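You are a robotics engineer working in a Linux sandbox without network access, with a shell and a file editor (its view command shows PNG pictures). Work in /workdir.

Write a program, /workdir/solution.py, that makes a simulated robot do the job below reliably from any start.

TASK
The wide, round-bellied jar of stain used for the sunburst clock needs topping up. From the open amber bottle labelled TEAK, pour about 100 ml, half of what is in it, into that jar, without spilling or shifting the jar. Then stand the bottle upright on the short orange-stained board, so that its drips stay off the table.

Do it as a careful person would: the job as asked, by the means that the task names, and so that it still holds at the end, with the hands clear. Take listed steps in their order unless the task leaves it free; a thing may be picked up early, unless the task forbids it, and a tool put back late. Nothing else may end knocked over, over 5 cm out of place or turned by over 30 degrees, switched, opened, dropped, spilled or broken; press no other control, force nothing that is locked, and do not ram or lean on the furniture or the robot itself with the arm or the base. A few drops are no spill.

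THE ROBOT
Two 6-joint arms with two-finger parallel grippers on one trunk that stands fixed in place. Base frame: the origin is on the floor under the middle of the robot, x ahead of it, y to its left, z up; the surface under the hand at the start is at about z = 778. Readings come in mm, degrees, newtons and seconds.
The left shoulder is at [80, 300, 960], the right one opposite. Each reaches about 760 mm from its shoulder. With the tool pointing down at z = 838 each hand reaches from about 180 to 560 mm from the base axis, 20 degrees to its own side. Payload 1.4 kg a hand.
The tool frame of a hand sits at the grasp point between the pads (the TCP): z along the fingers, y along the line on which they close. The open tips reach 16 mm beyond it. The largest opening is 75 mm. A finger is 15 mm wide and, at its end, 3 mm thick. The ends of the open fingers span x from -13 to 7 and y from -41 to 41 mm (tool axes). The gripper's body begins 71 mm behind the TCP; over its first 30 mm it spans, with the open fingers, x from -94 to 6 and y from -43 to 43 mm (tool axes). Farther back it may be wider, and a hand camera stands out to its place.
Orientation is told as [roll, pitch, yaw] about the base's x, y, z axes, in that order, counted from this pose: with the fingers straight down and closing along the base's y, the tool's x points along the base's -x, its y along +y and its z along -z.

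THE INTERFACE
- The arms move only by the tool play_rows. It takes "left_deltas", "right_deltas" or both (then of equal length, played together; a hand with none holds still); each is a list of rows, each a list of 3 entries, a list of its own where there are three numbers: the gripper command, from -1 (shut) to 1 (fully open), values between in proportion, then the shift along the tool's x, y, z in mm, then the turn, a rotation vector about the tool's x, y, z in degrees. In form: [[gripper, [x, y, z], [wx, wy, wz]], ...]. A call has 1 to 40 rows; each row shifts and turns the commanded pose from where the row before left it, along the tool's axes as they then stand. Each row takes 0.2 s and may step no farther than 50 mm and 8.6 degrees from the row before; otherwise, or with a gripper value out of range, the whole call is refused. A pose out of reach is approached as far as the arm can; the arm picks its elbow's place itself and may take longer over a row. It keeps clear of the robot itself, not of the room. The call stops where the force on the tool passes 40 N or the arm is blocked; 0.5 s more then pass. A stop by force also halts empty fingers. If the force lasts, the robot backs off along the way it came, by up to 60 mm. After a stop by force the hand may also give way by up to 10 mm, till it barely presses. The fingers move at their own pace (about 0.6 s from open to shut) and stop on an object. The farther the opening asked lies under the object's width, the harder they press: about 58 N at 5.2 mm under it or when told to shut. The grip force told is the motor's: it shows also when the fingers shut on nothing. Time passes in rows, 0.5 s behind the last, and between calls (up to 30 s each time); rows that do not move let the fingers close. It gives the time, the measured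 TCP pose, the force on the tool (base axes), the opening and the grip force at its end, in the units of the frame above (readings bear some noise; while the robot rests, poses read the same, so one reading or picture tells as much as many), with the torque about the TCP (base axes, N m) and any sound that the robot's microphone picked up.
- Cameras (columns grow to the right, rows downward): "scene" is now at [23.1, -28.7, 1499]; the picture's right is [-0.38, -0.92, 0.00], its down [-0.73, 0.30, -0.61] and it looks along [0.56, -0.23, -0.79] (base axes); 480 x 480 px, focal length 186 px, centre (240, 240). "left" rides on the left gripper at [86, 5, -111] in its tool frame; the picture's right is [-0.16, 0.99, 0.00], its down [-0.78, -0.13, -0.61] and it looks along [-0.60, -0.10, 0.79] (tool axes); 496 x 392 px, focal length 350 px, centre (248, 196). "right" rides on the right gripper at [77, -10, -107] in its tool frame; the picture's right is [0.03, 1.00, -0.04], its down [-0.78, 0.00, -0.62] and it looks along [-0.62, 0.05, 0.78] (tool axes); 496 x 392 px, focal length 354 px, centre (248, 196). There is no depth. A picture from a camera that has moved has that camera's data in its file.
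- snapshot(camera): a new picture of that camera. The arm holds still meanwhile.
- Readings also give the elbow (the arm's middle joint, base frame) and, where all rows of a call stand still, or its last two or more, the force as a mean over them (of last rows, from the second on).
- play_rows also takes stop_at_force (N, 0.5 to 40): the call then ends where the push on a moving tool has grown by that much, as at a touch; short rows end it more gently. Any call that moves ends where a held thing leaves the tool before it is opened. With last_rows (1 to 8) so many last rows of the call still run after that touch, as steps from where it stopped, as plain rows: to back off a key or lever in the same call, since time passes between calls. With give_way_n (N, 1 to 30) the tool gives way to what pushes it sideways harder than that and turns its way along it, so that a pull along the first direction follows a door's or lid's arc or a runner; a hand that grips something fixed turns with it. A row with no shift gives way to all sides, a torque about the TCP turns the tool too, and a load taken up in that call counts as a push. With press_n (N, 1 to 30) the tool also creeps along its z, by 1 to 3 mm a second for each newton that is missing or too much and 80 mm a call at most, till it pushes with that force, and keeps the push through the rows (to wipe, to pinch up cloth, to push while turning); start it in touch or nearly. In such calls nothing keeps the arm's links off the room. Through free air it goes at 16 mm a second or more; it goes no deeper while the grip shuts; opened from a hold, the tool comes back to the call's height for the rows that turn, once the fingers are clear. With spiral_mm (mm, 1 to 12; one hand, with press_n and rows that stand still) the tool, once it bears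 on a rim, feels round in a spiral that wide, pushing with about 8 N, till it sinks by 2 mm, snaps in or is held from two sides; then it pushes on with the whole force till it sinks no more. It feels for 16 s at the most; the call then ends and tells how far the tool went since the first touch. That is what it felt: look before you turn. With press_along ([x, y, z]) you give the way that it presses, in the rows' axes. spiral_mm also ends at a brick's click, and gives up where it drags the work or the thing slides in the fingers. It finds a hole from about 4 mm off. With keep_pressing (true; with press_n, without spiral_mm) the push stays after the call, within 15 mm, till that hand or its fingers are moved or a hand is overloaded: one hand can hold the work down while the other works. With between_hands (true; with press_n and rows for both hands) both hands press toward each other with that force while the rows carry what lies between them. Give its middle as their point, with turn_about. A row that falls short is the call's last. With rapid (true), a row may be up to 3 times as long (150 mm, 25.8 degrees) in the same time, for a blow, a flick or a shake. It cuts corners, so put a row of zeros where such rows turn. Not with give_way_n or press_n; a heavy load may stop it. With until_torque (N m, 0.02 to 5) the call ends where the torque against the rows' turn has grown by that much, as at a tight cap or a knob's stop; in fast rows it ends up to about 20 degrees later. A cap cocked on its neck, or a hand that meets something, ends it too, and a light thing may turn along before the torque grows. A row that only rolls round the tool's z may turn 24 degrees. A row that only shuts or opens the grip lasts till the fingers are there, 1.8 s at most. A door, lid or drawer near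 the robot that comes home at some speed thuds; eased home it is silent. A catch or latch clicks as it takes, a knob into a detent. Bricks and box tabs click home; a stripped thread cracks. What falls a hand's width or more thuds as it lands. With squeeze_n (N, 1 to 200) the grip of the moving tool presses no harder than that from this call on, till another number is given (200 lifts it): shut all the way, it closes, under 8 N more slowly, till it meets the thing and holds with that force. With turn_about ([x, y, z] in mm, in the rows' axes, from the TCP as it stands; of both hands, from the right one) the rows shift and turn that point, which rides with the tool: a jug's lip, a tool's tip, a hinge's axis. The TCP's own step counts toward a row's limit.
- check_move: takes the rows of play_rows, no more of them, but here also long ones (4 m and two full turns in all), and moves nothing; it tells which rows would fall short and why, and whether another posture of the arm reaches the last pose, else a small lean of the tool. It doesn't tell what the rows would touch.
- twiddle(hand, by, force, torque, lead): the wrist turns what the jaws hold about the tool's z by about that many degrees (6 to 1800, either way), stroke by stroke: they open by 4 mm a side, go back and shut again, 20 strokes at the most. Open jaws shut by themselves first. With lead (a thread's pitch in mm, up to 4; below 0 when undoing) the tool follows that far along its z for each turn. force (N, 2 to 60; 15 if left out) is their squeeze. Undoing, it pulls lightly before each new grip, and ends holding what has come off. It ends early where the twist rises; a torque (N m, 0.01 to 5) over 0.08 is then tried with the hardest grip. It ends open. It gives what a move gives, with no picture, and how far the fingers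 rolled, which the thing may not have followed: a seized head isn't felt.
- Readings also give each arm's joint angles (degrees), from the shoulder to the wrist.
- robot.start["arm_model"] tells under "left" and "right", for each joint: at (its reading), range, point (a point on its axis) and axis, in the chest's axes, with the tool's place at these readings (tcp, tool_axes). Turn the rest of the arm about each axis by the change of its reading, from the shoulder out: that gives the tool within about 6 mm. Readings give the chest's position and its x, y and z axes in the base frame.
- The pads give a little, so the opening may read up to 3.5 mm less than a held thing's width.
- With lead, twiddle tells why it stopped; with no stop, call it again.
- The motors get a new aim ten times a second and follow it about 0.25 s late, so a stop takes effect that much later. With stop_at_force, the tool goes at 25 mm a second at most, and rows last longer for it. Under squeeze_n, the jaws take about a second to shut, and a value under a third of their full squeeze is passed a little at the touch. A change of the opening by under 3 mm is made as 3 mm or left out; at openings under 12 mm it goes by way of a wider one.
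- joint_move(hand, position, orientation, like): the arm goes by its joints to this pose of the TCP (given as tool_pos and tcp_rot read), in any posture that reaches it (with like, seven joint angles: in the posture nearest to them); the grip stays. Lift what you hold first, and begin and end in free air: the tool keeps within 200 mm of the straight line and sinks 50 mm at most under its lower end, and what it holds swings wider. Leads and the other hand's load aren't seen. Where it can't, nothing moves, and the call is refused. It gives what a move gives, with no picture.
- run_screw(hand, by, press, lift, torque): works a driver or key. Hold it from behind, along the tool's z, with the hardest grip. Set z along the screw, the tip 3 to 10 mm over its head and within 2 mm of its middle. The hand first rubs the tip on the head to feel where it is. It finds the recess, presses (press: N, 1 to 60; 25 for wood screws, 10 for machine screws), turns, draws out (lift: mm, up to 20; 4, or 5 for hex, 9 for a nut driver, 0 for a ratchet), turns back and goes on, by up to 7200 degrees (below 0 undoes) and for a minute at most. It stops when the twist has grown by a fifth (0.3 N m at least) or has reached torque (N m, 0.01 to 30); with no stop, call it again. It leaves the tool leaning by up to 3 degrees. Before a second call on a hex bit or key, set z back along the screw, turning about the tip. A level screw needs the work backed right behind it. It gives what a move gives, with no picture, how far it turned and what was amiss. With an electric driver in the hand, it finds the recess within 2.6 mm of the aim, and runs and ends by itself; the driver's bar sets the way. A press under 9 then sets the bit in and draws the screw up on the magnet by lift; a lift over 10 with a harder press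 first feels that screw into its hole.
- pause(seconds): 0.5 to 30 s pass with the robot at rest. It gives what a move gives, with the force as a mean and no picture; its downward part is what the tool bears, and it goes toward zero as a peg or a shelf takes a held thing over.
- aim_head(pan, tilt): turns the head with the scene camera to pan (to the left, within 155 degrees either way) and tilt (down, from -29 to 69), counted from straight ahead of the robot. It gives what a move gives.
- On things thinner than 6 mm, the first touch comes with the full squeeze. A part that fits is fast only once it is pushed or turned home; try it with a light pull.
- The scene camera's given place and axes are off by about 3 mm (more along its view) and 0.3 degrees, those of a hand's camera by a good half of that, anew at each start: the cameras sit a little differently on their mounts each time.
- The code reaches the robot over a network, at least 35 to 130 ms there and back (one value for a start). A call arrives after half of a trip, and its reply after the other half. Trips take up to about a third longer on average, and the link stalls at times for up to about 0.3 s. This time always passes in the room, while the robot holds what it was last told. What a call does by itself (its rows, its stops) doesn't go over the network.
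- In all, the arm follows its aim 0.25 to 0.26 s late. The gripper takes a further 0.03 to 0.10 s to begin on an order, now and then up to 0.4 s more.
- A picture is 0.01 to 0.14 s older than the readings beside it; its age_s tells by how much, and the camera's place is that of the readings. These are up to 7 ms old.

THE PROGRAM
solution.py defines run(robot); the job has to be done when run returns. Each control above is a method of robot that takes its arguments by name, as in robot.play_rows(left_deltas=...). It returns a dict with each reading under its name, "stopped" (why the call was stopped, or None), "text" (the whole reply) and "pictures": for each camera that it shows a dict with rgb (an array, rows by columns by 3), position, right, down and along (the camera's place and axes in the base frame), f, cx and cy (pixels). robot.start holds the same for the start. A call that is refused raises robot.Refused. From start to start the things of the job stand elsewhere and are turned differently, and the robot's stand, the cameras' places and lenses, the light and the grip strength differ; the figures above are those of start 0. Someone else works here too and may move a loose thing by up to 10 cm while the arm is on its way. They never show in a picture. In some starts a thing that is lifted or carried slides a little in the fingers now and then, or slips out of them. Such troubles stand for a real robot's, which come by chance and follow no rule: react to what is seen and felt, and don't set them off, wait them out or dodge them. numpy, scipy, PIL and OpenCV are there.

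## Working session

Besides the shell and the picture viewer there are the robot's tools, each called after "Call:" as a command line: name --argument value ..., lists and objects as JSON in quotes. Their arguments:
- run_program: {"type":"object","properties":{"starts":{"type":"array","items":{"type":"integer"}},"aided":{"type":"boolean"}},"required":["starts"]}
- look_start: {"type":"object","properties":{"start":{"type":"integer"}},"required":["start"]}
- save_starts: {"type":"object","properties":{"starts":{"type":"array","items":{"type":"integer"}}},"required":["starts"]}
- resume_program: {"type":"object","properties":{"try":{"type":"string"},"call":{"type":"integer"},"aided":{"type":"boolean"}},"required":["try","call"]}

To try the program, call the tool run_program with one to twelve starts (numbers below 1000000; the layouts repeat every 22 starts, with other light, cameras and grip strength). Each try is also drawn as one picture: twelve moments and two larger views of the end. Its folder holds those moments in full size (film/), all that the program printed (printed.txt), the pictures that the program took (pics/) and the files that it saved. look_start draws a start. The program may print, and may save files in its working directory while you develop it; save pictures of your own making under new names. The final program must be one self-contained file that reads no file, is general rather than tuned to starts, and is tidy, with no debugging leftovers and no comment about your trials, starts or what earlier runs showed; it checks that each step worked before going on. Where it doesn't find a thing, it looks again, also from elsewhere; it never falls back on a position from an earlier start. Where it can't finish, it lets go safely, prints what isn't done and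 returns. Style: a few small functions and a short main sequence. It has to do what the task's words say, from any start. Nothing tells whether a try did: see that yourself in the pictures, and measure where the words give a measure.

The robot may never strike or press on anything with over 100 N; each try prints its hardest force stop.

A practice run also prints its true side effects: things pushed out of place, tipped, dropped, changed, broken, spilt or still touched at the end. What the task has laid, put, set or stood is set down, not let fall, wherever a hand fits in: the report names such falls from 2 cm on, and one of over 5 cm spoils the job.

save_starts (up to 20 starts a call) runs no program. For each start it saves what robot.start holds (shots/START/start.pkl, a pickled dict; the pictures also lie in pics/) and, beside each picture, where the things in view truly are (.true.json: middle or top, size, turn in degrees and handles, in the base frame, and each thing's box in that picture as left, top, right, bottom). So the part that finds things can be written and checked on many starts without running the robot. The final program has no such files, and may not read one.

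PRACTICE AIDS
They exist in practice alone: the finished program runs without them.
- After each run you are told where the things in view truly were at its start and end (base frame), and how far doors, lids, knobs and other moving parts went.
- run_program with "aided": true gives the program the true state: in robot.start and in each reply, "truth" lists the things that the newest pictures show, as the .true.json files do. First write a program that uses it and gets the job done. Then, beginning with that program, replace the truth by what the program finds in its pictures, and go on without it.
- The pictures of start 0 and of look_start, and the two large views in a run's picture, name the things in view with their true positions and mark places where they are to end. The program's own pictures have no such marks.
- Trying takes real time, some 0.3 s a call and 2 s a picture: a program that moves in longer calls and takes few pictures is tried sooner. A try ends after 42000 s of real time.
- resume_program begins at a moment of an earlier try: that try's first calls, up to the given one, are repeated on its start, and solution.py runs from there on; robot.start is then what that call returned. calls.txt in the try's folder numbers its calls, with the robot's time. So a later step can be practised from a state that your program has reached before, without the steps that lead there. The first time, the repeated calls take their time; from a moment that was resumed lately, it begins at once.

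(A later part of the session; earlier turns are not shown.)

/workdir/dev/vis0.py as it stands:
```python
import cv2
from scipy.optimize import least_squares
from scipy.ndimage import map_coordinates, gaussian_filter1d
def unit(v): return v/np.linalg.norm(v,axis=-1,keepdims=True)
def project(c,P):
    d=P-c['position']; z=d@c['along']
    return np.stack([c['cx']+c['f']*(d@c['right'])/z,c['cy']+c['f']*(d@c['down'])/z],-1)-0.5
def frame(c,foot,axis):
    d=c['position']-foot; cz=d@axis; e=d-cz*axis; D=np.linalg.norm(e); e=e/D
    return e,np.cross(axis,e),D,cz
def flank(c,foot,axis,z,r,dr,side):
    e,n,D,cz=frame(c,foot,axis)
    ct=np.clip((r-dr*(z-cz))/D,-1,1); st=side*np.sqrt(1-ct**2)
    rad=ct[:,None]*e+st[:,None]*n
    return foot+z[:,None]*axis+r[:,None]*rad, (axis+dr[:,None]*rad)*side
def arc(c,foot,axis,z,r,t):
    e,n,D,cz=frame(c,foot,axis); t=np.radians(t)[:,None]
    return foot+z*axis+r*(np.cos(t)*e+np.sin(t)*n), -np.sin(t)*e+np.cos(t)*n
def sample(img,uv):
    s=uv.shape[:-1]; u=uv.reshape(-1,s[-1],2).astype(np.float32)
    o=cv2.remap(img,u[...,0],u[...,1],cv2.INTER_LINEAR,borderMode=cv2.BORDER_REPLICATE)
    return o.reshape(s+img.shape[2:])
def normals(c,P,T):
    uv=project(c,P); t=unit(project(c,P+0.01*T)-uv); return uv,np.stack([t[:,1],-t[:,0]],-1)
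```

```bash
cd /workdir && cat dev/e4.py dev/lib4.py dev/data.py dev/t_scene.py mont.py
```

```text
PHI=14;H=105
def see(robot,a,foot,axis,wide=True):
    c=robot.snapshot(camera=a.h)['pictures'][a.h];s=0
    if wide: foot,axis,s=search(c,bottle_edges,foot,axis,reach=wide)
    foot,axis,q=refine(c,bottle_edges,foot,axis)
    note('seen',foot.round(1),axis.round(3),round(s,2),round(q,2)); return foot,axis
def align(a,b):
    v=np.cross(a,b);return Rot.from_rotvec(v/(np.linalg.norm(v)+1e-12)*np.arctan2(np.linalg.norm(v),a@b)).as_matrix()
def hd(az): return np.stack([np.cos(np.radians(az)),np.sin(np.radians(az)),0*np.asarray(az,float)],-1)
def best_az(h,P):
    az=np.arange(-180,180,5.);R=side_R(az,PHI)
    qs=[ik(h,R,P+UP*(H+dz)-b*hd(az)) for dz,b in [(0,0),(50,90),(0,60),(150,0)]]
    m=np.min([q[1] for q in qs],0)
    for dz,b in [(0,0),(0,60),(50,90)]:
        cam=P+UP*(H+dz)-b*hd(az)+R@[85,7*SIDE[h],-110]
        m=np.minimum(m,np.linalg.norm(cam-np.clip(cam,[-78,-410,860],[153,410,893]),axis=-1)-30)
    sc=np.minimum(m,25)-.1*abs(qs[0][0][:,4])
    return az[sc.argmax()],sc.max()
LIP=np.array([-(188-H)*np.cos(np.radians(PHI)),0,-4-(188-H)*np.sin(np.radians(PHI))])
def pour_pose(rim,d,beta,t,lip=LIP,extra=0):
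    R=rot(hd(d+90),t+0*d)@side_R(d+beta,PHI)
    return R,rim-15*hd(d)+UP*(55+188*max(np.cos(np.radians(t))-.17,0))+extra-R@lip
def best_pour(h,J):
    d,b=np.meshgrid(np.arange(-180,180,5.),[s*x for s in(1,-1) for x in (55,60,65,70,75,80)]);d=d.ravel();b=b.ravel()
    qs=[ik(h,*pour_pose(J+UP*150,d,b,t)) for t in (0,30,60,80,95)]
    m=np.min([q[1] for q in qs],0);sc=np.minimum(m,15)-.4*(abs(b)-55)-.03*abs(qs[-1][0][:,4])
    i=sc.argmax();return d[i],b[i],sc[i]
def swing(a,az,p,pitch=PHI):
    base=np.array([60,300*SIDE[a.h],0.]);n=0
    def cyl(p): v=p-base;return np.array([np.arctan2(v[1],v[0]),np.hypot(v[0],v[1]),v[2]])
    ps=a.line(side_R(az,pitch),p,mm=20,deg=6);c0,c1=cyl(a.p),cyl(p);o=[]
    for i,(R,_) in enumerate(ps):
        c=c0+(c1-c0)*(i+1)/len(ps);o.append((R,base+[c[1]*np.cos(c[0]),c[1]*np.sin(c[0]),c[2]]))
    a.play(o)
def tr(r,n): return np.array(thing(r,n)['centre'])
def mark(robot,s): robot.items.append(('mark',s,{'pictures':{}}));note('==',s)
def main(robot):
    r=robot.start
    B=tr(r,'teak stain bottle')-[0,0,94];J=tr(r,'round stain jar')-[0,0,61.5];S=tr(r,'stained sample board')+[0,0,8]
    plans={h:(best_az(h,B),best_pour(h,J),best_az(h,S)) for h in SIDE};note(plans)
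    h=max(plans,key=lambda h:min(p[-1] for p in plans[h])+.01*sum(p[-1] for p in plans[h]));(az,_),(d,beta,_),(az2,_)=plans[h]
    a=Arm(robot,h);o=Arm(robot,'left' if h=='right' else 'right')
    for x in (a,o):
        q=ik(x.h,x.R,x.p)[0];x.go(side_R(q[0],70),x.p+[0,0,150])
    q=ik(o.h,o.R,o.p)[0];base=np.array([60,300*SIDE[o.h],0.]);swing(o,45*SIDE[o.h],base+330*hd(45*SIDE[o.h])+UP*1035,70)
    mark(robot,'clear');robot.snapshot(camera='scene')
    R=side_R(az,PHI);u=hd(az)
    swing(a,az,B+UP*260-90*u)
    B=tr(robot.snapshot(camera='scene'),'teak stain bottle')-[0,0,94] if thing(robot.snapshot(camera='scene'),'teak stain bottle') else B
    a.go(R,B+UP*(H+50)-90*u);mark(robot,'look')
    foot,axis=see(robot,a,B,UP,40)
    if np.linalg.norm(tr(robot.items[-1][2],'teak stain bottle')-B-94*UP)>5: print('moved');return
    for back in (55,25,-4):
        Rg=align(UP,axis)@R
        err=pose(a.last,a.h)[1]-a.p
        a.go(Rg,foot+H*axis-back*align(UP,axis)@u-err*(back<50),mm=10)
        foot,axis=see(robot,a,foot,axis,10)
    up=axis
    a.g=-1.;a.play([(a.R,a.p)]*3);mark(robot,'shut')
    foot,axis=see(robot,a,foot,axis,10)
    a.go(a.R,a.p+[0,0,50],mm=5);a.go(a.R,a.p+[0,0,140],mm=12);mark(robot,'lifted')
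    robot.snapshot(camera=h);robot.snapshot(camera='scene')
    rim=J+UP*122;off=UP*35
    swing(a,d+beta,pour_pose(rim,d,beta,0,extra=off+UP*30)[1])
    def fix(want):
        Rm,pm=pose(a.last,h);ax=-Rm@[np.cos(np.radians(PHI)),0,np.sin(np.radians(PHI))]
        e=want-(tr(a.last,'teak stain bottle')+94*ax);note('lip error',e.round(),thing(a.last,'teak stain bottle'));return e
    back=-60*hd(d+90*np.sign(beta))+45*UP
    a.play([pour_pose(rim,d,beta,t,extra=off+UP*30+(back-UP*30)*t/60) for t in np.arange(4,61,4.)])
    mark(robot,'stage');robot.snapshot(camera='scene');robot.snapshot(camera=h)
    R,p=pour_pose(rim,d,beta,60,extra=back);off=off+fix(p+R@LIP)
    t=thing(robot.items[-1][2],'round stain jar')
    if t: rim=np.array(t['centre'])+UP*61;note('rim',rim,J)
    a.go(*pour_pose(rim,d,beta,68,extra=off),mm=12,deg=3);robot.snapshot(camera=h)
    R,p=pour_pose(rim,d,beta,68);off=off+fix(p+R@LIP)
    mark(robot,'pour');t=68
    while thing(a.last,'teak stain bottle')['tilt']<90 and t<98:
        t+=2 if t>=76 else 4
        a.go(*pour_pose(rim,d,beta,t,extra=off),deg=1);a.last=robot.pause(seconds=2);robot.snapshot(camera=h)
        R,p=pour_pose(rim,d,beta,t);fix(p+R@LIP)
        note([ (k,a.last[k]) for k in a.last if k not in robot.start and 'allow' not in k and 'mean' not in k])
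    robot.snapshot(camera='scene');robot.pause(seconds=4);robot.snapshot(camera=h)
    mark(robot,'back')
    a.go(*pour_pose(rim,d,beta,t-6,extra=off),deg=2);robot.pause(seconds=1);robot.snapshot(camera=h)
    a.play([pour_pose(rim,d,beta,x,extra=off+UP*20) for x in np.linspace(t-10,0,20)])
    swing(a,az2,S+UP*(H+170));mark(robot,'place');r=robot.snapshot(camera='scene');robot.snapshot(camera=h)
    if thing(r,'stained sample board'): S=tr(r,'stained sample board')+[0,0,8]
    R=side_R(az2,PHI-4);a.go(R,S+UP*(H+70),mm=12);robot.snapshot(camera='scene')
    e=S+UP*(94+15)-tr(a.last,'teak stain bottle');a.go(R,a.p+e,mm=8);robot.snapshot(camera='scene')
    for i in range(9):
        a.go(R,a.p-5*UP,mm=5);note(thing(a.last,'teak stain bottle'))
        if a.last[h+'_ft_force'][2]>9: break
    a.g=1.;a.play([(a.R,a.p)]*2);mark(robot,'open');robot.snapshot(camera=h)
    a.go(R,a.p-70*hd(az2),mm=10);robot.snapshot(camera=h)
    a.go(R,a.p+UP*150);robot.snapshot(camera='scene')
PHI=14;H=105
def see(robot,a,foot,axis,wide=True):
    c=robot.snapshot(camera=a.h)['pictures'][a.h];s=0
    if wide: foot,axis,s=search(c,bottle_edges,foot,axis,reach=wide)
    foot,axis,q=refine(c,bottle_edges,foot,axis)
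    note('seen',foot.round(1),axis.round(3),round(s,2),round(q,2)); return foot,axis
def align(a,b):
    v=np.cross(a,b);return Rot.from_rotvec(v/(np.linalg.norm(v)+1e-12)*np.arctan2(np.linalg.norm(v),a@b)).as_matrix()
def hd(az): return np.stack([np.cos(np.radians(az)),np.sin(np.radians(az)),0*np.asarray(az,float)],-1)
def best_az(h,P):
    az=np.arange(-180,180,5.);R=side_R(az,PHI)
    qs=[ik(h,R,P+UP*(H+dz)-b*hd(az)) for dz,b in [(0,0),(50,90),(0,60),(150,0)]]
    m=np.min([q[1] for q in qs],0);sc=np.minimum(m,25)-.1*abs(qs[0][0][:,4])
    return az[sc.argmax()],sc.max()
LIP=np.array([-(188-H)*np.cos(np.radians(PHI)),0,-4-(188-H)*np.sin(np.radians(PHI))])
def pour_pose(rim,d,beta,t,lip=LIP,extra=0):
    R=rot(hd(d+90),t+0*d)@side_R(d+beta,PHI)
    return R,rim-15*hd(d)+UP*(55+188*max(np.cos(np.radians(t))-.17,0))+extra-R@lip
def best_pour(h,J):
    d,b=np.meshgrid(np.arange(-180,180,5.),[s*x for s in(1,-1) for x in (55,60,65,70,75,80)]);d=d.ravel();b=b.ravel()
    qs=[ik(h,*pour_pose(J+UP*150,d,b,t)) for t in (0,30,60,80,95)]
    m=np.min([q[1] for q in qs],0);sc=np.minimum(m,15)-.4*(abs(b)-55)-.03*abs(qs[-1][0][:,4])
    i=sc.argmax();return d[i],b[i],sc[i]
def swing(a,az,p,pitch=PHI):
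    base=np.array([60,300*SIDE[a.h],0.]);n=0
    def cyl(p): v=p-base;return np.array([np.arctan2(v[1],v[0]),np.hypot(v[0],v[1]),v[2]])
    ps=a.line(side_R(az,pitch),p,mm=20,deg=6);c0,c1=cyl(a.p),cyl(p);o=[]
    for i,(R,_) in enumerate(ps):
        c=c0+(c1-c0)*(i+1)/len(ps);o.append((R,base+[c[1]*np.cos(c[0]),c[1]*np.sin(c[0]),c[2]]))
    a.play(o)
def tr(r,n): return np.array(thing(r,n)['centre'])
def mark(robot,s): robot.items.append(('mark',s,{'pictures':{}}));note('==',s)
import pickle,json,os,numpy as np
def starts(): return sorted(int(x) for x in os.listdir('/workdir/shots'))
def load(s):
    d=pickle.load(open(f'/workdir/shots/{s}/start.pkl','rb'));T={}
    for c in ['left','right','scene']:
        for t in json.load(open(f'/workdir/shots/{s}/pics/000_{c}.true.json'))['things']: T[t['name']]=t
    return d,T
from data import *
import time,sys
exec(open('p1_geometry.py').read());exec(open('p3_scene.py').read())
N={'bottle':'teak stain bottle','jar':'round stain jar','board':'stained sample board'}
out={n:[] for n in N};t0=time.time()
for s in starts():
    d,T=load(s);c=d['pictures']['scene'];c['maps']=colour_maps(c)
    for n in N:
        c['clear']=np.ones((480,480),np.float32)
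        f,sc,_=spot(c,n);t=T[N[n]];P=np.array(t['centre']);h=t['size'][2]/2
        P2=c['position']+(P-c['position'])*(TABLE+h-c['position'][2])/(P[2]-c['position'][2])
        u,v=project(c,P);cv2.circle(c['clear'],(int(u),int(v)),int(90*c['f']/((P-c['position'])@c['along'])),0,-1)
        f2,sc2,_=spot(c,n)
        out[n].append([s,*(f-P2)[:2],sc,sc2,*f2[:2]])
print(time.time()-t0)
np.set_printoptions(precision=2,suppress=True,linewidth=200)
for n,o in out.items():
    o=np.array(o);e=np.hypot(o[:,1],o[:,2]);g=e<25
    print(n,'mean',o[g,1:3].mean(0),'sd',o[g,1:3].std(0),'max',e[g].max(),'bad',o[~g,:4].tolist())
    print('  low',o[g][np.argsort(o[g,3])[:5]][:,[0,3]].ravel(),'median',np.median(o[:,3]).round(2),'\n  rivals',o[np.argsort(-o[:,4])[:4]][:,[0,4,5,6]].ravel())
a=np.array(out['bottle'])[:,1:3]-np.array(out['board'])[:,1:3];a=a[abs(a).max(1)<25];print('bottle-board',a.mean(0),a.std(0))
import sys,glob
from PIL import Image, ImageDraw
def mont(files,out,cols=3,scale=1.0,crop=None):
    ims=[Image.open(f).convert('RGB') if isinstance(f,str) else Image.fromarray(f) for f in files]
    if crop: ims=[i.crop(crop) for i in ims]
    if scale!=1: ims=[i.resize((int(i.width*scale),int(i.height*scale)),Image.BICUBIC) for i in ims]
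    w=max(i.width for i in ims);h=max(i.height for i in ims)
    W=Image.new('RGB',(w*min(cols,len(ims)),h*((len(ims)+cols-1)//cols)))
    for k,i in enumerate(ims):
        if isinstance(files[k],str): ImageDraw.Draw(i).text((3,3),files[k].split('/')[-1][:-4],fill=(0,255,0))
        W.paste(i,((k%cols)*w,(k//cols)*h))
    W.save(out)
if __name__=='__main__':
    mont(sys.argv[4:],sys.argv[1],int(sys.argv[2]),float(sys.argv[3]))
```

```bash
cd /workdir && ls runs/004_start2 runs/004_start2/pics runs/008_start2/pics runs/008_start1/pics && cat runs/008_start2/notes.txt | cut -c1-220 | head -120; cat runs/008_start2/printed.txt
```

```text
runs/004_start2:
calls.txt
film
film.png
log.pkl
pics
printed.txt
solution.py

runs/004_start2/pics:
000_left.json
000_left.png
000_right.json
000_right.png
000_scene.json
000_scene.png
005_right.json
005_right.png
007_right.json
007_right.png
009_right.json
009_right.png
012_right.json
012_right.png
014_right.json
014_right.png
016_right.json
016_right.png
019_right.json
019_right.png
020_scene.json
020_scene.png
024_right.json
024_right.png
026_right.json
026_right.png
028_right.json
028_right.png
029_scene.json
029_scene.png
031_right.json
031_right.png
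033_right.json
033_right.png
035_right.json
035_right.png
038_right.json
038_right.png
040_right.json
040_right.png
042_right.json
042_right.png
045_right.json
045_right.png
047_right.json
047_right.png
049_right.json
049_right.png
052_right.json
052_right.png
054_right.json
054_right.png
057_right.json
057_right.png
059_right.json
059_right.png
061_right.json
061_right.png
064_right.json
064_right.png
066_right.json
066_right.png
067_scene.json
067_scene.png
069_right.json
069_right.png
071_right.json
071_right.png
074_right.json
074_right.png
076_right.json
076_right.png
079_right.json
079_right.png

runs/008_start1/pics:
000_left.json
000_left.png
000_right.json
000_right.png
000_scene.json
000_scene.png
005_scene.json
005_scene.png
007_scene.json
007_scene.png
008_scene.json
008_scene.png
010_left.json
010_left.png
012_left.json
012_left.png
015_left.json
015_left.png
017_left.json
017_left.png
019_left.json
019_left.png
023_left.json
023_left.png
024_scene.json
024_scene.png
028_scene.json
028_scene.png
029_left.json
029_left.png
031_left.json
031_left.png
035_left.json
035_left.png
038_left.json
038_left.png
042_left.json
042_left.png
046_left.json
046_left.png
049_left.json
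049_left.png
053_left.json
053_left.png
057_left.json
057_left.png
060_left.json
060_left.png
064_left.json
064_left.png
065_scene.json
065_scene.png
067_left.json
067_left.png
071_left.json
071_left.png
075_scene.json
075_scene.png
076_left.json
076_left.png
078_scene.json
078_scene.png
080_scene.json
080_scene.png
092_left.json
092_left.png
095_left.json
095_left.png
097_scene.json
097_scene.png

runs/008_start2/pics:
000_left.json
000_left.png
000_right.json
000_right.png
000_scene.json
000_scene.png
005_scene.json
005_scene.png
007_scene.json
007_scene.png
008_scene.json
008_scene.png
010_right.json
010_right.png
012_right.json
012_right.png
015_right.json
015_right.png
017_right.json
017_right.png
019_right.json
019_right.png
023_right.json
023_right.png
024_scene.json
024_scene.png
028_scene.json
028_scene.png
029_right.json
029_right.png
031_right.json
031_right.png
035_right.json
035_right.png
038_right.json
038_right.png
042_right.json
042_right.png
046_right.json
046_right.png
049_right.json
049_right.png
053_right.json
053_right.png
057_right.json
057_right.png
060_right.json
060_right.png
064_right.json
064_right.png
065_scene.json
065_scene.png
067_right.json
067_right.png
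071_right.json
071_right.png
075_scene.json
075_scene.png
076_right.json
076_right.png
078_scene.json
078_scene.png
080_scene.json
080_scene.png
092_right.json
092_right.png
095_right.json
095_right.png
097_scene.json
097_scene.png
{'left': ((np.float64(-50.0), np.float64(24.67425457991628)), (np.float64(45.0), np.int64(-60), np.float64(11.983238452270228)), (np.float64(-70.0), np.float64(21.011218176753506))), 'right': ((np.float64(60.0), np.float
t 2.0 right cmd [ 399.3 -299.1 1034.4] err [-0.4  0.  -5.5] [-0.2  0.8  0.1] F [-0.1, 1.4, -4.1] w 75.0 None []
t 4.1 left cmd [ 397.7  299.7 1035.4] err [ 0.3 -0.5 -5. ] [ 0.4  0.5 -0.2] F [0.6, 0.2, -3.1] w 75.0 None []
t 7.4 left cmd [ 293.3  533.3 1035. ] err [ 1.8  0.1 -2. ] [ 0.1  0.5 -0.4] F [5.0, 3.0, 2.8] w 75.0 None []
== clear
t 11.0 right cmd [ 390.  -187.9 1039. ] err [-0.1  0.3  1.9] [-0.3 -0.2 -0.4] F [4.2, -0.1, 2.9] w 75.0 None []
t 13.0 right cmd [ 390.  -187.9  934. ] err [ 0.8 -0.1  2.8] [-0.3 -0.6 -0.2] F [-0.3, -0.1, 3.1] w 75.0 None []
== look
seen [ 437.  -111.5  788.4] [-0.039  0.     0.999] 0.51 0.53
t 15.3 right cmd [ 405.4 -159.1  892.3] err [ 0.9 -0.9  2.1] [-0.1 -0.2  0.3] F [-1.1, -1.7, 2.6] w 75.0 None []
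seen [ 435.2 -103.1  790.6] [-0.048 -0.022  0.999] 0.56 0.56
t 17.1 right cmd [ 416.8 -126.1  892.2] err [-3.  -1.  -0.5] [-0.   0.4  0.3] F [-4.3, -3.1, 3.1] w 75.0 None []
seen [ 434.  -100.6  792. ] [-0.05  -0.039  0.998] 0.59 0.6
t 19.0 right cmd [ 433.7 -100.3  897.5] err [-2.5 -1.5 -0.9] [-0.2 -0.  -0.1] F [-3.9, -2.8, 1.8] w 75.0 None []
seen [ 432.5 -101.   791.2] [-0.047 -0.036  0.998] 0.54 0.5
t 20.9 right cmd [ 433.7 -100.3  897.5] err [-2.2 -1.  -0.3] [-0.2 -0.   0.1] F [-3.3, -1.2, 1.7] w 60.6 None []
== shut
seen [437.1 -91.9 796.2] [-0.054 -0.073  0.996] 0.53 0.32
t 23.9 right cmd [ 433.7 -100.3  947.5] err [ -6.4  -2.8 -18.5] [-1.1  3.1 -0.3] F [-0.1, -0.2, -5.1] w 60.6 None []
t 27.0 right cmd [ 433.7 -100.3 1087.5] err [ -1.   -2.2 -21.3] [-1.1  3.2 -0.4] F [-0.7, 0.1, -5.6] w 60.6 None []
== lifted
t 30.4 right cmd [ 658.3  -23.  1093.6] err [ -2.5  -3.4 -17.3] [-1.3  2.6  0.2] F [-14.1, -4.5, -6.9] w 60.6 None []
t 34.1 right cmd [ 612.1 -106.2 1054.6] err [ -4.1   0.5 -26.7] [-0.1  4.2 -0.1] F [0.9, -0.1, -3.4] w 60.6 None []
== stage
lip error [-3.  7.  6.] {'name': 'teak stain bottle', 'centre': [610.0, -123.0, 1010.0], 'size': [66.0, 66.0, 188.0], 'yaw': 56.0, 'tilt': 61, 'foot_top_z': [928.0, 1093.0]}
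rim [653. -11. 902.] [653.  -11.  779.5]
t 36.6 right cmd [ 669.2  -94.5 1002.7] err [ -5.6   1.  -14.2] [0.6 2.7 0.3] F [-12.0, -5.6, -5.4] w 60.6 None []
lip error [  4.   1. -13.] {'name': 'teak stain bottle', 'centre': [666.0, -112.0, 972.0], 'size': [66.0, 66.0, 188.0], 'yaw': 47.0, 'tilt': 69, 'foot_top_z': [898.0, 1047.0]}
== pour
t 38.2 right cmd [673.1 -95.8 982.5] err [-5.4  0.6 -9.5] [0.8 2.8 0.3] F [4.9, 2.5, 1.3] w 60.6 None []
lip error [-1.  2. -6.] {'name': 'teak stain bottle', 'centre': [671.0, -115.0, 958.0], 'size': [66.0, 66.0, 188.0], 'yaw': 42.0, 'tilt': 73, 'foot_top_z': [888.0, 1027.0]}
[]
t 42.7 right cmd [673.4 -97.5 975.4] err [ -4.7   0.2 -13.8] [0.7 2.7 0.4] F [-8.5, -5.7, -2.8] w 60.6 None []
lip error [-2.  1. -1.] {'name': 'teak stain bottle', 'centre': [673.0, -116.0, 947.0], 'size': [66.0, 66.0, 188.0], 'yaw': 36.0, 'tilt': 77, 'foot_top_z': [883.0, 1011.0]}
[]
t 46.7 right cmd [673.5 -98.2 971.9] err [ -4.5   0.  -12.1] [0.7 2.5 0.2] F [-9.6, -6.1, -2.8] w 60.6 None []
lip error [-2.  2. -3.] {'name': 'teak stain bottle', 'centre': [673.0, -118.0, 946.0], 'size': [66.0, 66.0, 188.0], 'yaw': 32.0, 'tilt': 79, 'foot_top_z': [885.0, 1007.0]}
[]
t 50.8 right cmd [673.6 -98.8 968.3] err [ -4.5   0.3 -12.7] [0.8 2.7 0.3] F [5.6, 2.8, 0.2] w 60.6 None []
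lip error [-3.  1. -3.] {'name': 'teak stain bottle', 'centre': [674.0, -118.0, 942.0], 'size': [66.0, 66.0, 188.0], 'yaw': 29.0, 'tilt': 81, 'foot_top_z': [883.0, 1000.0]}
[]
t 54.6 right cmd [673.7 -99.4 970.5] err [ -4.1   0.5 -11.9] [0.8 2.4 0.3] F [1.0, -0.8, -0.8] w 60.6 None []
lip error [-2.  1. -3.] {'name': 'teak stain bottle', 'centre': [674.0, -118.0, 945.0], 'size': [66.0, 66.0, 188.0], 'yaw': 25.0, 'tilt': 83, 'foot_top_z': [890.0, 1001.0]}
[]
t 58.7 right cmd [673.8 -99.8 973.4] err [ -3.8   0.4 -14.8] [0.6 2.7 0.4] F [-9.2, -5.7, -3.3] w 60.6 None []
lip error [-3.  1. -0.] {'name': 'teak stain bottle', 'centre': [675.0, -119.0, 946.0], 'size': [66.0, 66.0, 188.0], 'yaw': 21.0, 'tilt': 85, 'foot_top_z': [894.0, 998.0]}
[]
t 62.6 right cmd [ 673.9 -100.1  976.3] err [ -3.    0.2 -14.5] [0.8 2.6 0.7] F [-2.6, -2.5, -2.1] w 60.6 None []
lip error [-3.  1. -1.] {'name': 'teak stain bottle', 'centre': [676.0, -119.0, 949.0], 'size': [66.0, 66.0, 188.0], 'yaw': 18.0, 'tilt': 87, 'foot_top_z': [900.0, 998.0]}
[]
t 66.5 right cmd [ 673.9 -100.4  979.2] err [ -3.3   0.5 -13. ] [0.6 2.3 0.4] F [0.4, -0.1, -0.4] w 60.6 None []
lip error [-4.  1. -2.] {'name': 'teak stain bottle', 'centre': [676.0, -119.0, 954.0], 'size': [66.0, 66.0, 188.0], 'yaw': 13.0, 'tilt': 89, 'foot_top_z': [909.0, 999.0]}
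[]
t 70.6 right cmd [ 673.9 -100.5  982.2] err [ -2.9  -0.5 -12.3] [0.5 2.3 0.3] F [-12.6, -7.9, -4.1] w 60.6 None []
lip error [-4.  2. -3.] {'name': 'teak stain bottle', 'centre': [677.0, -120.0, 959.0], 'size': [66.0, 66.0, 188.0], 'yaw': 9.0, 'tilt': 91, 'foot_top_z': [913.0, 1004.0]}
[]
== back
t 79.9 right cmd [673.8 -99.8 973.4] err [ -3.5   3.7 -16.2] [-1.1  2.2  0.5] F [7.5, 4.5, -2.2] w 60.6 None []
t 86.4 right cmd [ 658.9  -15.6 1076.5] err [ -0.7   2.1 -25.7] [-1.5  3.3  0.1] F [16.0, 4.9, 2.3] w 59.8 None []
t 90.0 right cmd [ 398.    2. 1070.] err [  2.7  -2.1 -12.6] [-1.2  2.2 -1. ] F [2.8, 2.1, 0.9] w 59.8 None []
== place
t 92.7 right cmd [398.   2. 970.] err [-1.6  0.7 -6.1] [-1.1  1.  -0.3] F [0.3, 1.1, 1.2] w 58.7 None []
t 94.6 right cmd [398.  18. 939.] err [-1.6 -1.9 -5.7] [-1.   1.  -0.1] F [0.8, -0.3, 1.6] w 58.7 None []
t 95.6 right cmd [398.  18. 934.] err [-1.4 -1.9 -5.4] [-0.9  1.   0. ] F [-0.1, -0.9, 1.2] w 58.7 None []
{'name': 'teak stain bottle', 'centre': [401.0, -3.0, 900.0], 'size': [66.0, 66.0, 188.0], 'yaw': 89.0, 'tilt': 3, 'foot_top_z': [804.0, 996.0]}
t 96.5 right cmd [398.  18. 929.] err [-1.  -2.  -6.2] [-1.   1.  -0.1] F [-2.5, -2.2, 2.6] w 58.7 None []
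{'name': 'teak stain bottle', 'centre': [401.0, -3.0, 894.0], 'size': [66.0, 66.0, 188.0], 'yaw': 89.0, 'tilt': 3, 'foot_top_z': [798.0, 990.0]}
t 97.4 right cmd [398.  18. 924.] err [-0.7 -1.3 -4.2] [-0.9  0.8 -0. ] F [0.6, -0.2, 0.9] w 58.7 None []
{'name': 'teak stain bottle', 'centre': [402.0, -2.0, 891.0], 'size': [66.0, 66.0, 188.0], 'yaw': 89.0, 'tilt': 3, 'foot_top_z': [795.0, 987.0]}
t 98.4 right cmd [398.  18. 919.] err [ 0.5 -0.1  0.8] [-0.3  0.   0. ] F [0.3, -1.2, 3.2] w 58.7 None []
{'name': 'teak stain bottle', 'centre': [404.0, -1.0, 891.0], 'size': [66.0, 66.0, 188.0], 'yaw': 89.0, 'tilt': 3, 'foot_top_z': [795.0, 986.0]}
t 99.3 right cmd [398.  18. 914.] err [2.5 0.9 5.9] [ 0.4 -0.8 -0. ] F [-0.2, -1.1, 5.7] w 58.7 None []
{'name': 'teak stain bottle', 'centre': [406.0, 0.0, 891.0], 'size': [66.0, 66.0, 188.0], 'yaw': 89.0, 'tilt': 4, 'foot_top_z': [794.0, 987.0]}
t 100.1 right cmd [398.  18. 909.] err [ 3.6  2.3 11.3] [ 0.9 -1.5  0.1] F [-0.7, -0.8, 4.1] w 58.7 None []
{'name': 'teak stain bottle', 'centre': [407.0, 2.0, 891.0], 'size': [66.0, 66.0, 188.0], 'yaw': 90.0, 'tilt': 5, 'foot_top_z': [794.0, 988.0]}
t 101.0 right cmd [398.  18. 904.] err [ 5.3  3.3 16.5] [ 1.6 -2.4  0.1] F [-3.2, -1.9, 7.0] w 58.7 None []
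{'name': 'teak stain bottle', 'centre': [409.0, 3.0, 891.0], 'size': [66.0, 66.0, 188.0], 'yaw': 90.0, 'tilt': 6, 'foot_top_z': [794.0, 989.0]}
t 101.8 right cmd [398.  18. 899.] err [ 5.5  4.6 21.7] [ 2.2 -3.1  0.4] F [-1.0, -1.6, 6.1] w 58.7 None []
{'name': 'teak stain bottle', 'centre': [410.0, 5.0, 891.0], 'size': [66.0, 66.0, 188.0], 'yaw': 90.0, 'tilt': 6, 'foot_top_z': [793.0, 990.0]}
t 102.7 right cmd [398.  18. 894.] err [ 5.8  6.7 26.6] [ 2.9 -3.9  0.7] F [-0.4, -1.3, 6.7] w 58.7 None []
{'name': 'teak stain bottle', 'centre': [411.0, 6.0, 891.0], 'size': [66.0, 66.0, 188.0], 'yaw': 90.0, 'tilt': 6, 'foot_top_z': [793.0, 990.0]}
t 104.0 right cmd [398.  18. 894.] err [3.1 3.  9. ] [ 1.2 -1.1  0.4] F [0.8, -0.4, 1.7] w 74.9 None []
== open
t 106.2 right cmd [374.1 -47.8 894. ] err [ 0.8  3.  -3.2] [-0.2  0.9  0. ] F [2.6, 2.8, -4.2] w 74.7 None []
t 108.3 right cmd [ 374.1  -47.8 1044. ] err [-0.1  1.  -5.7] [-0.1  0.7  0. ] F [0.0, 0.4, -3.0] w 74.7 None []
```

View /workdir/start0/pics/000_scene.png

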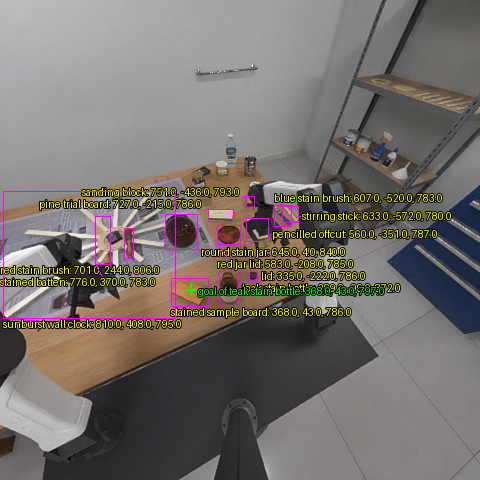

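```bash
cd /workdir && cat runs/004_start2/printed.txt | cut -c1-200 | tail -70; cd runs/004_start2/pics && python3 /workdir/mont.py /workdir/v/a.png 4 0.8 016_right.png 019_right.png 026_right.png 028_right.png 033_right.png 038_right.png 045_right.png 052_right.png 057_right.png 064_right.png 069_right.png 079_right.png
```

```text
t 12.7 right cmd [436.2 -97.1 897.5] err [-2.6 -3.6 -1.7] [-0.4  0.4  0.2] F [-2.8, -2.0, 2.2] w 75.0 None []
seen [432.4 -96.4 795.1] [-0.048 -0.057  0.997] 0.47 0.43
t 14.8 right cmd [436.2 -97.1 897.5] err [-2.2 -2.8 -1.5] [-0.4  0.3  0.1] F [-2.5, -1.5, 1.9] w 60.5 None []
t: 14.8
left_tool_pos: [397.7, 299.5, 885.4]
left_tcp_rot: [0.5, -0.2, -0.7]
left_ft_force: [0.0, 0.4, -0.6]
left_mean force: [-0.03, -0.13, -0.03]
left_ft_torque: [0.02, 0.0, -0.03]
left_width: 75.0
left_grip_force: 0.1
left_joint angles: [0.4, 26.7, 0.0, 93.2, 59.9, 90.5, -0.3]
left_elbow: [199.1, 299.1, 1195.8]
right_tool_pos: [434.0, -99.9, 896.0]
right_tcp_rot: [4.3, -73.4, 23.0]
right_ft_force: [-2.5, -1.5, 1.9]
right_mean force: [-2.62, -2.28, 1.94]
right_ft_torque: [-0.13, 0.12, 0.02]
right_width: 60.5
right_grip_force: 53.8
right_joint angles: [28.3, 11.0, 0.0, 150.2, -54.6, 90.7, 1.5]
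right_elbow: [121.9, -267.0, 1218.8]
right joints allow a turn about the tool's z of: [110.0, -120.0]
chest position: [-0.1, -0.0, 960.0]
chest axes: [[1.0, 0.0, 0.0], [0.0, 1.0, 0.0], [0.0, 0.0, 1.0]]
head pan, tilt: [-17.3, 54.7]
seen [438.7 -92.4 797.7] [-0.054 -0.066  0.996] 0.5 0.34
t 17.8 right cmd [436.2 -97.1 967.5] err [ -7.5  -5.5 -21.8] [-2.   3.5  0.1] F [0.4, -0.5, -4.8] w 59.8 None []
seen [438.9 -84.6 853.3] [ 0.019 -0.073  0.997] 0.36 0.21
lip [-94.10818298  -0.21922049 -19.53586908] [-0.9316064  -0.05071202 -0.35991362]
{'name': 'teak stain bottle', 'centre': [423.0, -115.0, 904.0], 'size': [66.0, 66.0, 188.0], 'yaw': 84.0, 'tilt': 0, 'foot_top_z': [810.0, 998.0]}
t 22.4 right cmd [ 660.3  -86.6 1000.9] err [ -9.7  -3.7 -19.6] [-1.9  3.2 -0.1] F [-12.2, -4.4, -3.7] w 59.8 None []
t 25.2 right cmd [ 666.4 -109.4  965.5] err [ -4.7  -2.4 -12.7] [-0.3  2.9  0.2] F [5.4, 2.7, -0.7] w 59.8 None []
30 {'name': 'teak stain bottle', 'centre': [660.0, -134.0, 916.0], 'size': [66.0, 66.0, 188.0], 'yaw': 71.0, 'tilt': 31, 'foot_top_z': [813.0, 1019.0]}
t 27.5 right cmd [ 668.8 -118.5  954.7] err [ -3.4  -1.5 -11.9] [0.3 2.7 0.4] F [3.1, 2.0, 0.1] w 59.8 None []
50 {'name': 'teak stain bottle', 'centre': [669.0, -148.0, 912.0], 'size': [66.0, 66.0, 188.0], 'yaw': 65.0, 'tilt': 50, 'foot_top_z': [818.0, 1006.0]}
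t 29.1 right cmd [ 669.2 -119.9  952.3] err [ -3.4  -1.6 -12.7] [0.2 2.8 0.1] F [-2.3, -2.2, -0.2] w 59.8 None []
60 {'name': 'teak stain bottle', 'centre': [672.0, -151.0, 913.0], 'size': [66.0, 66.0, 188.0], 'yaw': 59.0, 'tilt': 61, 'foot_top_z': [828.0, 998.0]}
t 30.5 right cmd [ 669.1 -119.7  951.5] err [ -1.7  -1.2 -13. ] [0.  2.5 0.3] F [0.3, -0.8, 0.7] w 59.8 None []
66 {'name': 'teak stain bottle', 'centre': [675.0, -151.0, 914.0], 'size': [66.0, 66.0, 188.0], 'yaw': 53.0, 'tilt': 67, 'foot_top_z': [836.0, 992.0]}
t 31.7 right cmd [ 669.  -119.   951.3] err [ -1.7  -1.3 -10.1] [0.7 2.3 0.1] F [-1.8, -1.0, 1.2] w 59.8 None []
70 {'name': 'teak stain bottle', 'centre': [676.0, -151.0, 919.0], 'size': [66.0, 66.0, 188.0], 'yaw': 49.0, 'tilt': 70, 'foot_top_z': [845.0, 992.0]}
t 32.9 right cmd [ 668.7 -117.9  951.2] err [-0.9 -2.  -3.6] [ 1.   1.  -0.2] F [-2.9, -2.3, 1.7] w 59.8 None []
[('left_mean force', [0.22, -0.23, -0.11]), ('right_mean force', [-3.28, -2.29, 1.23])] []
74 {'name': 'teak stain bottle', 'centre': [678.0, -151.0, 928.0], 'size': [66.0, 66.0, 188.0], 'yaw': 43.0, 'tilt': 75, 'foot_top_z': [859.0, 996.0]}
t 37.8 right cmd [ 668.7 -118.   952.8] err [ 0. -2. -2.] [ 1.1  0.8 -0. ] F [-5.6, -2.7, 1.0] w 59.8 None []
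[('left_mean force', [0.17, 0.12, -0.02]), ('right_mean force', [-2.12, -1.59, 1.26])] []
76 {'name': 'teak stain bottle', 'centre': [679.0, -151.0, 931.0], 'size': [66.0, 66.0, 188.0], 'yaw': 40.0, 'tilt': 76, 'foot_top_z': [866.0, 997.0]}
t 42.6 right cmd [ 668.9 -118.7  956. ] err [-0.4 -1.7 -3.1] [1.1 1.1 0.1] F [-7.1, -5.1, 3.4] w 59.8 None []
[('left_mean force', [0.18, 0.06, 0.14]), ('right_mean force', [-3.12, -2.08, 1.42])] []
78 {'name': 'teak stain bottle', 'centre': [679.0, -151.0, 934.0], 'size': [66.0, 66.0, 188.0], 'yaw': 38.0, 'tilt': 78, 'foot_top_z': [871.0, 997.0]}
t 47.6 right cmd [ 669.1 -119.3  959.3] err [ 0.1 -1.4 -2.6] [1.  0.8 0.1] F [-1.1, -1.1, 0.5] w 59.8 None []
[('left_mean force', [0.15, -0.08, -0.13]), ('right_mean force', [-0.82, -0.74, 1.03])] []
80 {'name': 'teak stain bottle', 'centre': [680.0, -151.0, 939.0], 'size': [66.0, 66.0, 188.0], 'yaw': 35.0, 'tilt': 81, 'foot_top_z': [879.0, 999.0]}
t 52.5 right cmd [ 669.2 -119.8  962.5] err [-0.3  0.  -3.7] [1.2 1.1 0.2] F [-2.4, -2.0, 2.3] w 59.8 None []
[('left_mean force', [0.26, 0.01, 0.04]), ('right_mean force', [-2.42, -1.57, 1.19])] []
82 {'name': 'teak stain bottle', 'centre': [680.0, -150.0, 942.0], 'size': [66.0, 66.0, 188.0], 'yaw': 32.0, 'tilt': 82, 'foot_top_z': [885.0, 999.0]}
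t 57.3 right cmd [ 669.3 -120.2  965.8] err [ 0.2 -1.2 -2.7] [0.9 0.7 0.1] F [-4.2, -1.5, -0.8] w 59.8 None []
[('left_mean force', [0.1, 0.04, -0.07]), ('right_mean force', [-2.16, -1.24, 0.84])] []
84 {'name': 'teak stain bottle', 'centre': [681.0, -149.0, 947.0], 'size': [66.0, 66.0, 188.0], 'yaw': 28.0, 'tilt': 85, 'foot_top_z': [894.0, 1000.0]}
t 62.1 right cmd [ 669.4 -120.5  969.1] err [ 0.1  0.1 -3.2] [1.2 0.9 0.3] F [1.1, 1.4, -1.1] w 59.8 None []
[('left_mean force', [0.18, 0.01, 0.09]), ('right_mean force', [-1.11, -0.71, 0.94])] []
86 {'name': 'teak stain bottle', 'centre': [681.0, -149.0, 950.0], 'size': [66.0, 66.0, 188.0], 'yaw': 26.0, 'tilt': 86, 'foot_top_z': [900.0, 1001.0]}
t 67.3 right cmd [ 669.4 -120.7  972.5] err [-0.2 -0.4 -3.3] [0.7 0.9 0. ] F [-0.3, -0.9, 2.0] w 59.8 None []
[('left_mean force', [0.06, -0.26, 0.06]), ('right_mean force', [-1.04, -0.57, 0.39])] []
88 {'name': 'teak stain bottle', 'centre': [681.0, -150.0, 955.0], 'size': [66.0, 66.0, 188.0], 'yaw': 21.0, 'tilt': 89, 'foot_top_z': [909.0, 1002.0]}
t 72.2 right cmd [ 669.4 -120.8  975.8] err [-0.5 -0.8 -5.3] [ 0.2  1.2 -0.2] F [2.1, 0.6, 1.4] w 59.8 None []
[('left_mean force', [0.3, -0.11, -0.06]), ('right_mean force', [-0.03, -0.26, 0.51])] []
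90 {'name': 'teak stain bottle', 'centre': [681.0, -151.0, 958.0], 'size': [66.0, 66.0, 188.0], 'yaw': 17.0, 'tilt': 91, 'foot_top_z': [911.0, 1004.0]}
t 77.9 right cmd [ 669.  -119.   951.3] err [ -3.   -2.3 -23.2] [-0.9  2.5 -0.5] F [2.6, 1.4, -4.9] w 59.7 None []
```

View /workdir/v/a.png

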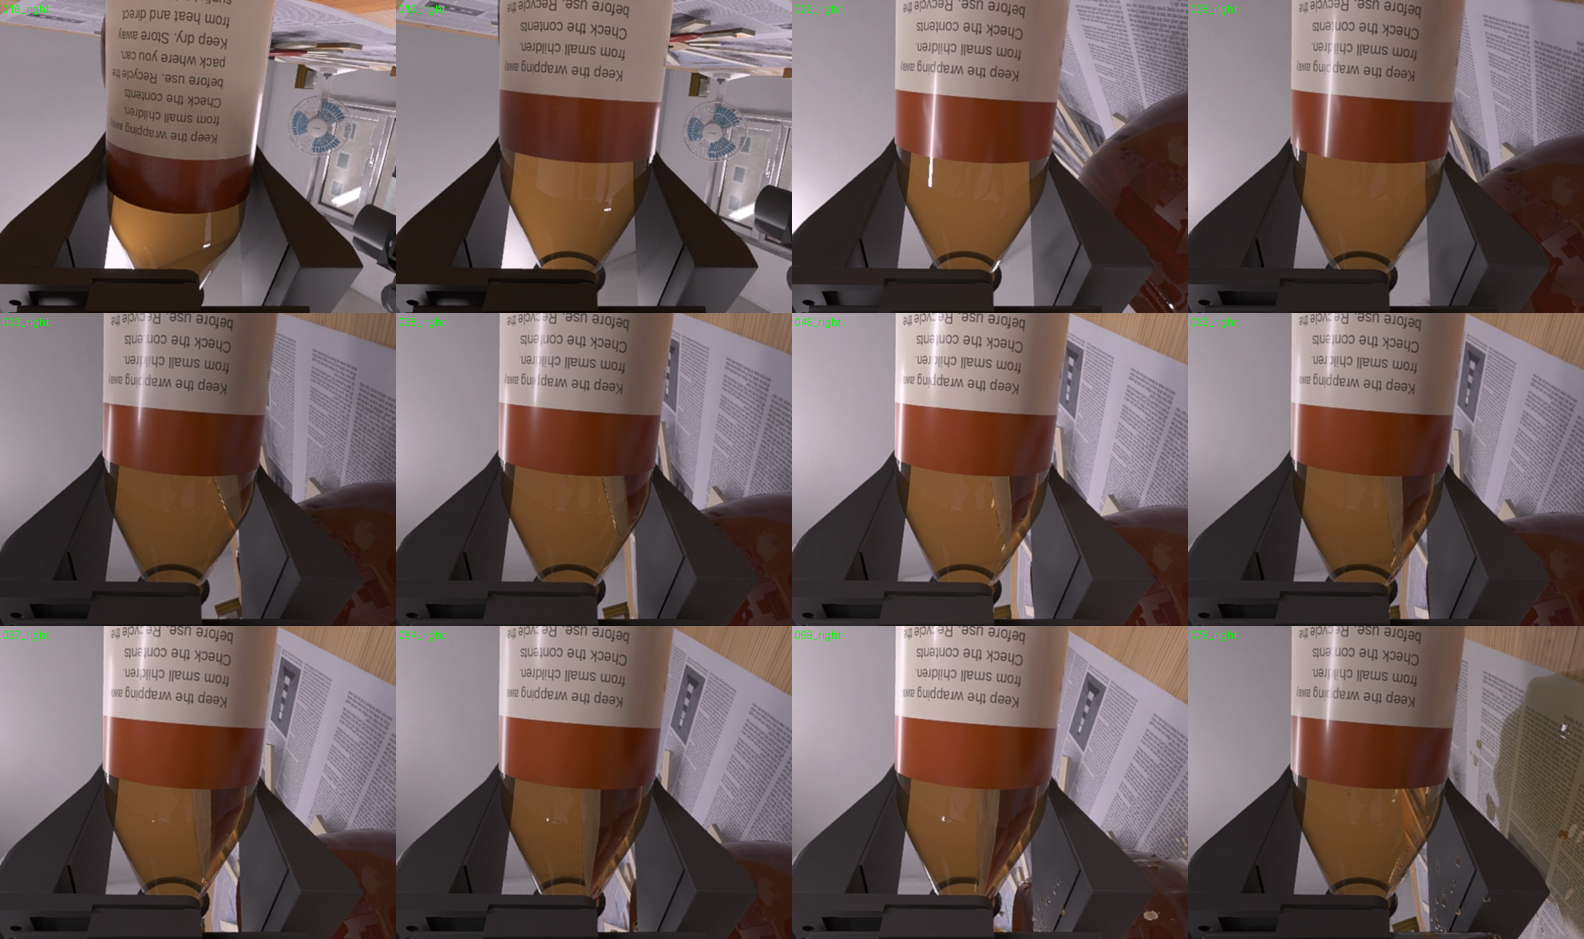

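```bash
cd /workdir && ls runs/003_start2/pics/*.png | tr '\n' ' '; cat dev/jar.py | head -40; python3 mont.py v/a.png 3 1 $(ls runs/003_start2/pics/*right.png | tail -2) runs/008_start2/pics/029_right.png runs/008_start1/pics/029_left.png runs/008_start2/pics/053_right.png runs/008_start1/pics/053_left.png
```

```text
runs/003_start2/pics/000_left.png runs/003_start2/pics/000_right.png runs/003_start2/pics/000_scene.png runs/003_start2/pics/007_right.png runs/003_start2/pics/009_right.png runs/003_start2/pics/011_right.png runs/003_start2/pics/012_scene.png runs/003_start2/pics/014_right.png runs/003_start2/pics/016_right.png runs/003_start2/pics/017_scene.png runs/003_start2/pics/020_left.png runs/003_start2/pics/023_left.png runs/003_start2/pics/025_left.png from kin import *
exec(open('vis0.py').read())
import pickle
from scipy.interpolate import PchipInterpolator as PI
np.set_printoptions(precision=1,suppress=True,linewidth=200)
L=pickle.load(open('../runs/003_start2/log.pkl','rb'))
pics=[r['pictures']['left'] for n,k,r in L if n=='snapshot' and 'left' in r['pictures']][:2]
cont=[]
for c,seed in zip(pics,[(255,100),(270,170)]):
    im=c['rgb'].astype(int);m=((im[...,1]<80)&(im[...,0]>im[...,1]*1.3)).astype('uint8');m=cv2.morphologyEx(m,cv2.MORPH_CLOSE,np.ones((3,3)))
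    m=cv2.morphologyEx(m,cv2.MORPH_OPEN,cv2.getStructuringElement(2,(7,7)))
    n,l=cv2.connectedComponents(m);m=(l==l[seed[1],seed[0]]).astype('uint8');m=cv2.dilate(m,cv2.getStructuringElement(1,(3,3)))
    cont.append(max(cv2.findContours(m,0,1)[0],key=len)[::2,0].astype(float))
cont=[(np.array([(46,270),(50,210),(68,150),(100,103),(150,62),(210,40),(280,33),(340,40),(400,70),(450,120),(485,190),(505,260),(512,330),(506,385),(490,425),(490,470),(465,500),(410,527),(340,545),(270,553),(200,553),(150,545),(120,522),(113,485),(85,450),(62,395),(49,330)])+[500,120]-1)/3,
(np.array([(706,225),(706,180),(716,130),(738,98),(780,70),(850,48),(930,36),(1010,33),(1080,38),(1130,55),(1170,100),(1200,160),(1218,230),(1228,310),(1226,380),(1214,425),(1196,462),(1200,505),(1100,535),(980,556),(880,564),(808,560),(797,515),(765,475),(735,410),(715,320)])+[-140,330]-1)/3]
Z=np.array([0,5,15,30,45,60,75,90,100,107,112,122.5])
def sd(c,uv,p,r):
    foot=p[:3];axis=unit(np.array([p[3],p[4],100.]));z=np.linspace(0,122.5,246);rr=PI(Z,r)(z)
    d=c['along']+c['right']*(uv[:,:1]+.5-c['cx'])/c['f']+c['down']*(uv[:,1:]+.5-c['cy'])/c['f'];d=unit(d)
    t=np.linalg.norm(foot+60*axis-c['position'])+np.linspace(-90,90,181)
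    P=c['position']+d[:,None]*t[:,None]-foot;h=P@axis;rad=np.linalg.norm(P-h[...,None]*axis,axis=-1)
    sl=np.interp(h,z,np.gradient(rr,z))
    return np.maximum.reduce([(rad-np.interp(h,z,rr))/np.sqrt(1+sl**2),-h,h-122.5]).min(1)
r0=np.array([42,50,59,66,68.5,69,68,64,59,55,55,55.])
def res(x,w,fs):
    d=np.concatenate([sd(c,uv,x[12+5*i:17+5*i],x[:12]) for i,(c,uv) in enumerate(zip(pics,cont))])
    return np.concatenate([np.sign(d)*fs*np.sqrt(np.log1p((d/fs)**2)),w*(x[:12]-r0),[30*(x[5]-69),3*(x[11]-x[10]),(x[4]+x[6]-135.4)],1*(x[15:17]-x[20:22]),.1*x[15:17]])
x=np.r_[r0,[653,-11,795,0.1,0.1]*2]
for w,fs in((30,10),(1,1),(.2,.5)): s=least_squares(res,x,args=(w,fs),max_nfev=40);x=s.x
print(Z,x[:12],x[12:],np.median(abs(s.fun)),sep='\n')
ims=[]
for i,c in enumerate(pics):
    p=x[12+5*i:17+5*i];foot=p[:3];axis=unit(np.array([p[3],p[4],100.]));im=cv2.resize(c['rgb'],None,fx=3,fy=3,interpolation=cv2.INTER_CUBIC)
    for z,r in zip(Z,x[:12]):
        for u,v in project(c,arc(c,foot,axis,z,r,np.arange(-180,180,4.))[0]): cv2.circle(im,(int(3*u+1.5),int(3*v+1.5)),1,(0,255,0))
    for u,v in cont[i]: cv2.circle(im,(int(3*u+1),int(3*v+1)),1,(0,0,255))
    ims.append(im[(120,330)[i]:(120,330)[i]+600,500:1140])
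cv2.imwrite('../v/a.png',np.hstack(ims)[...,::-1])
```

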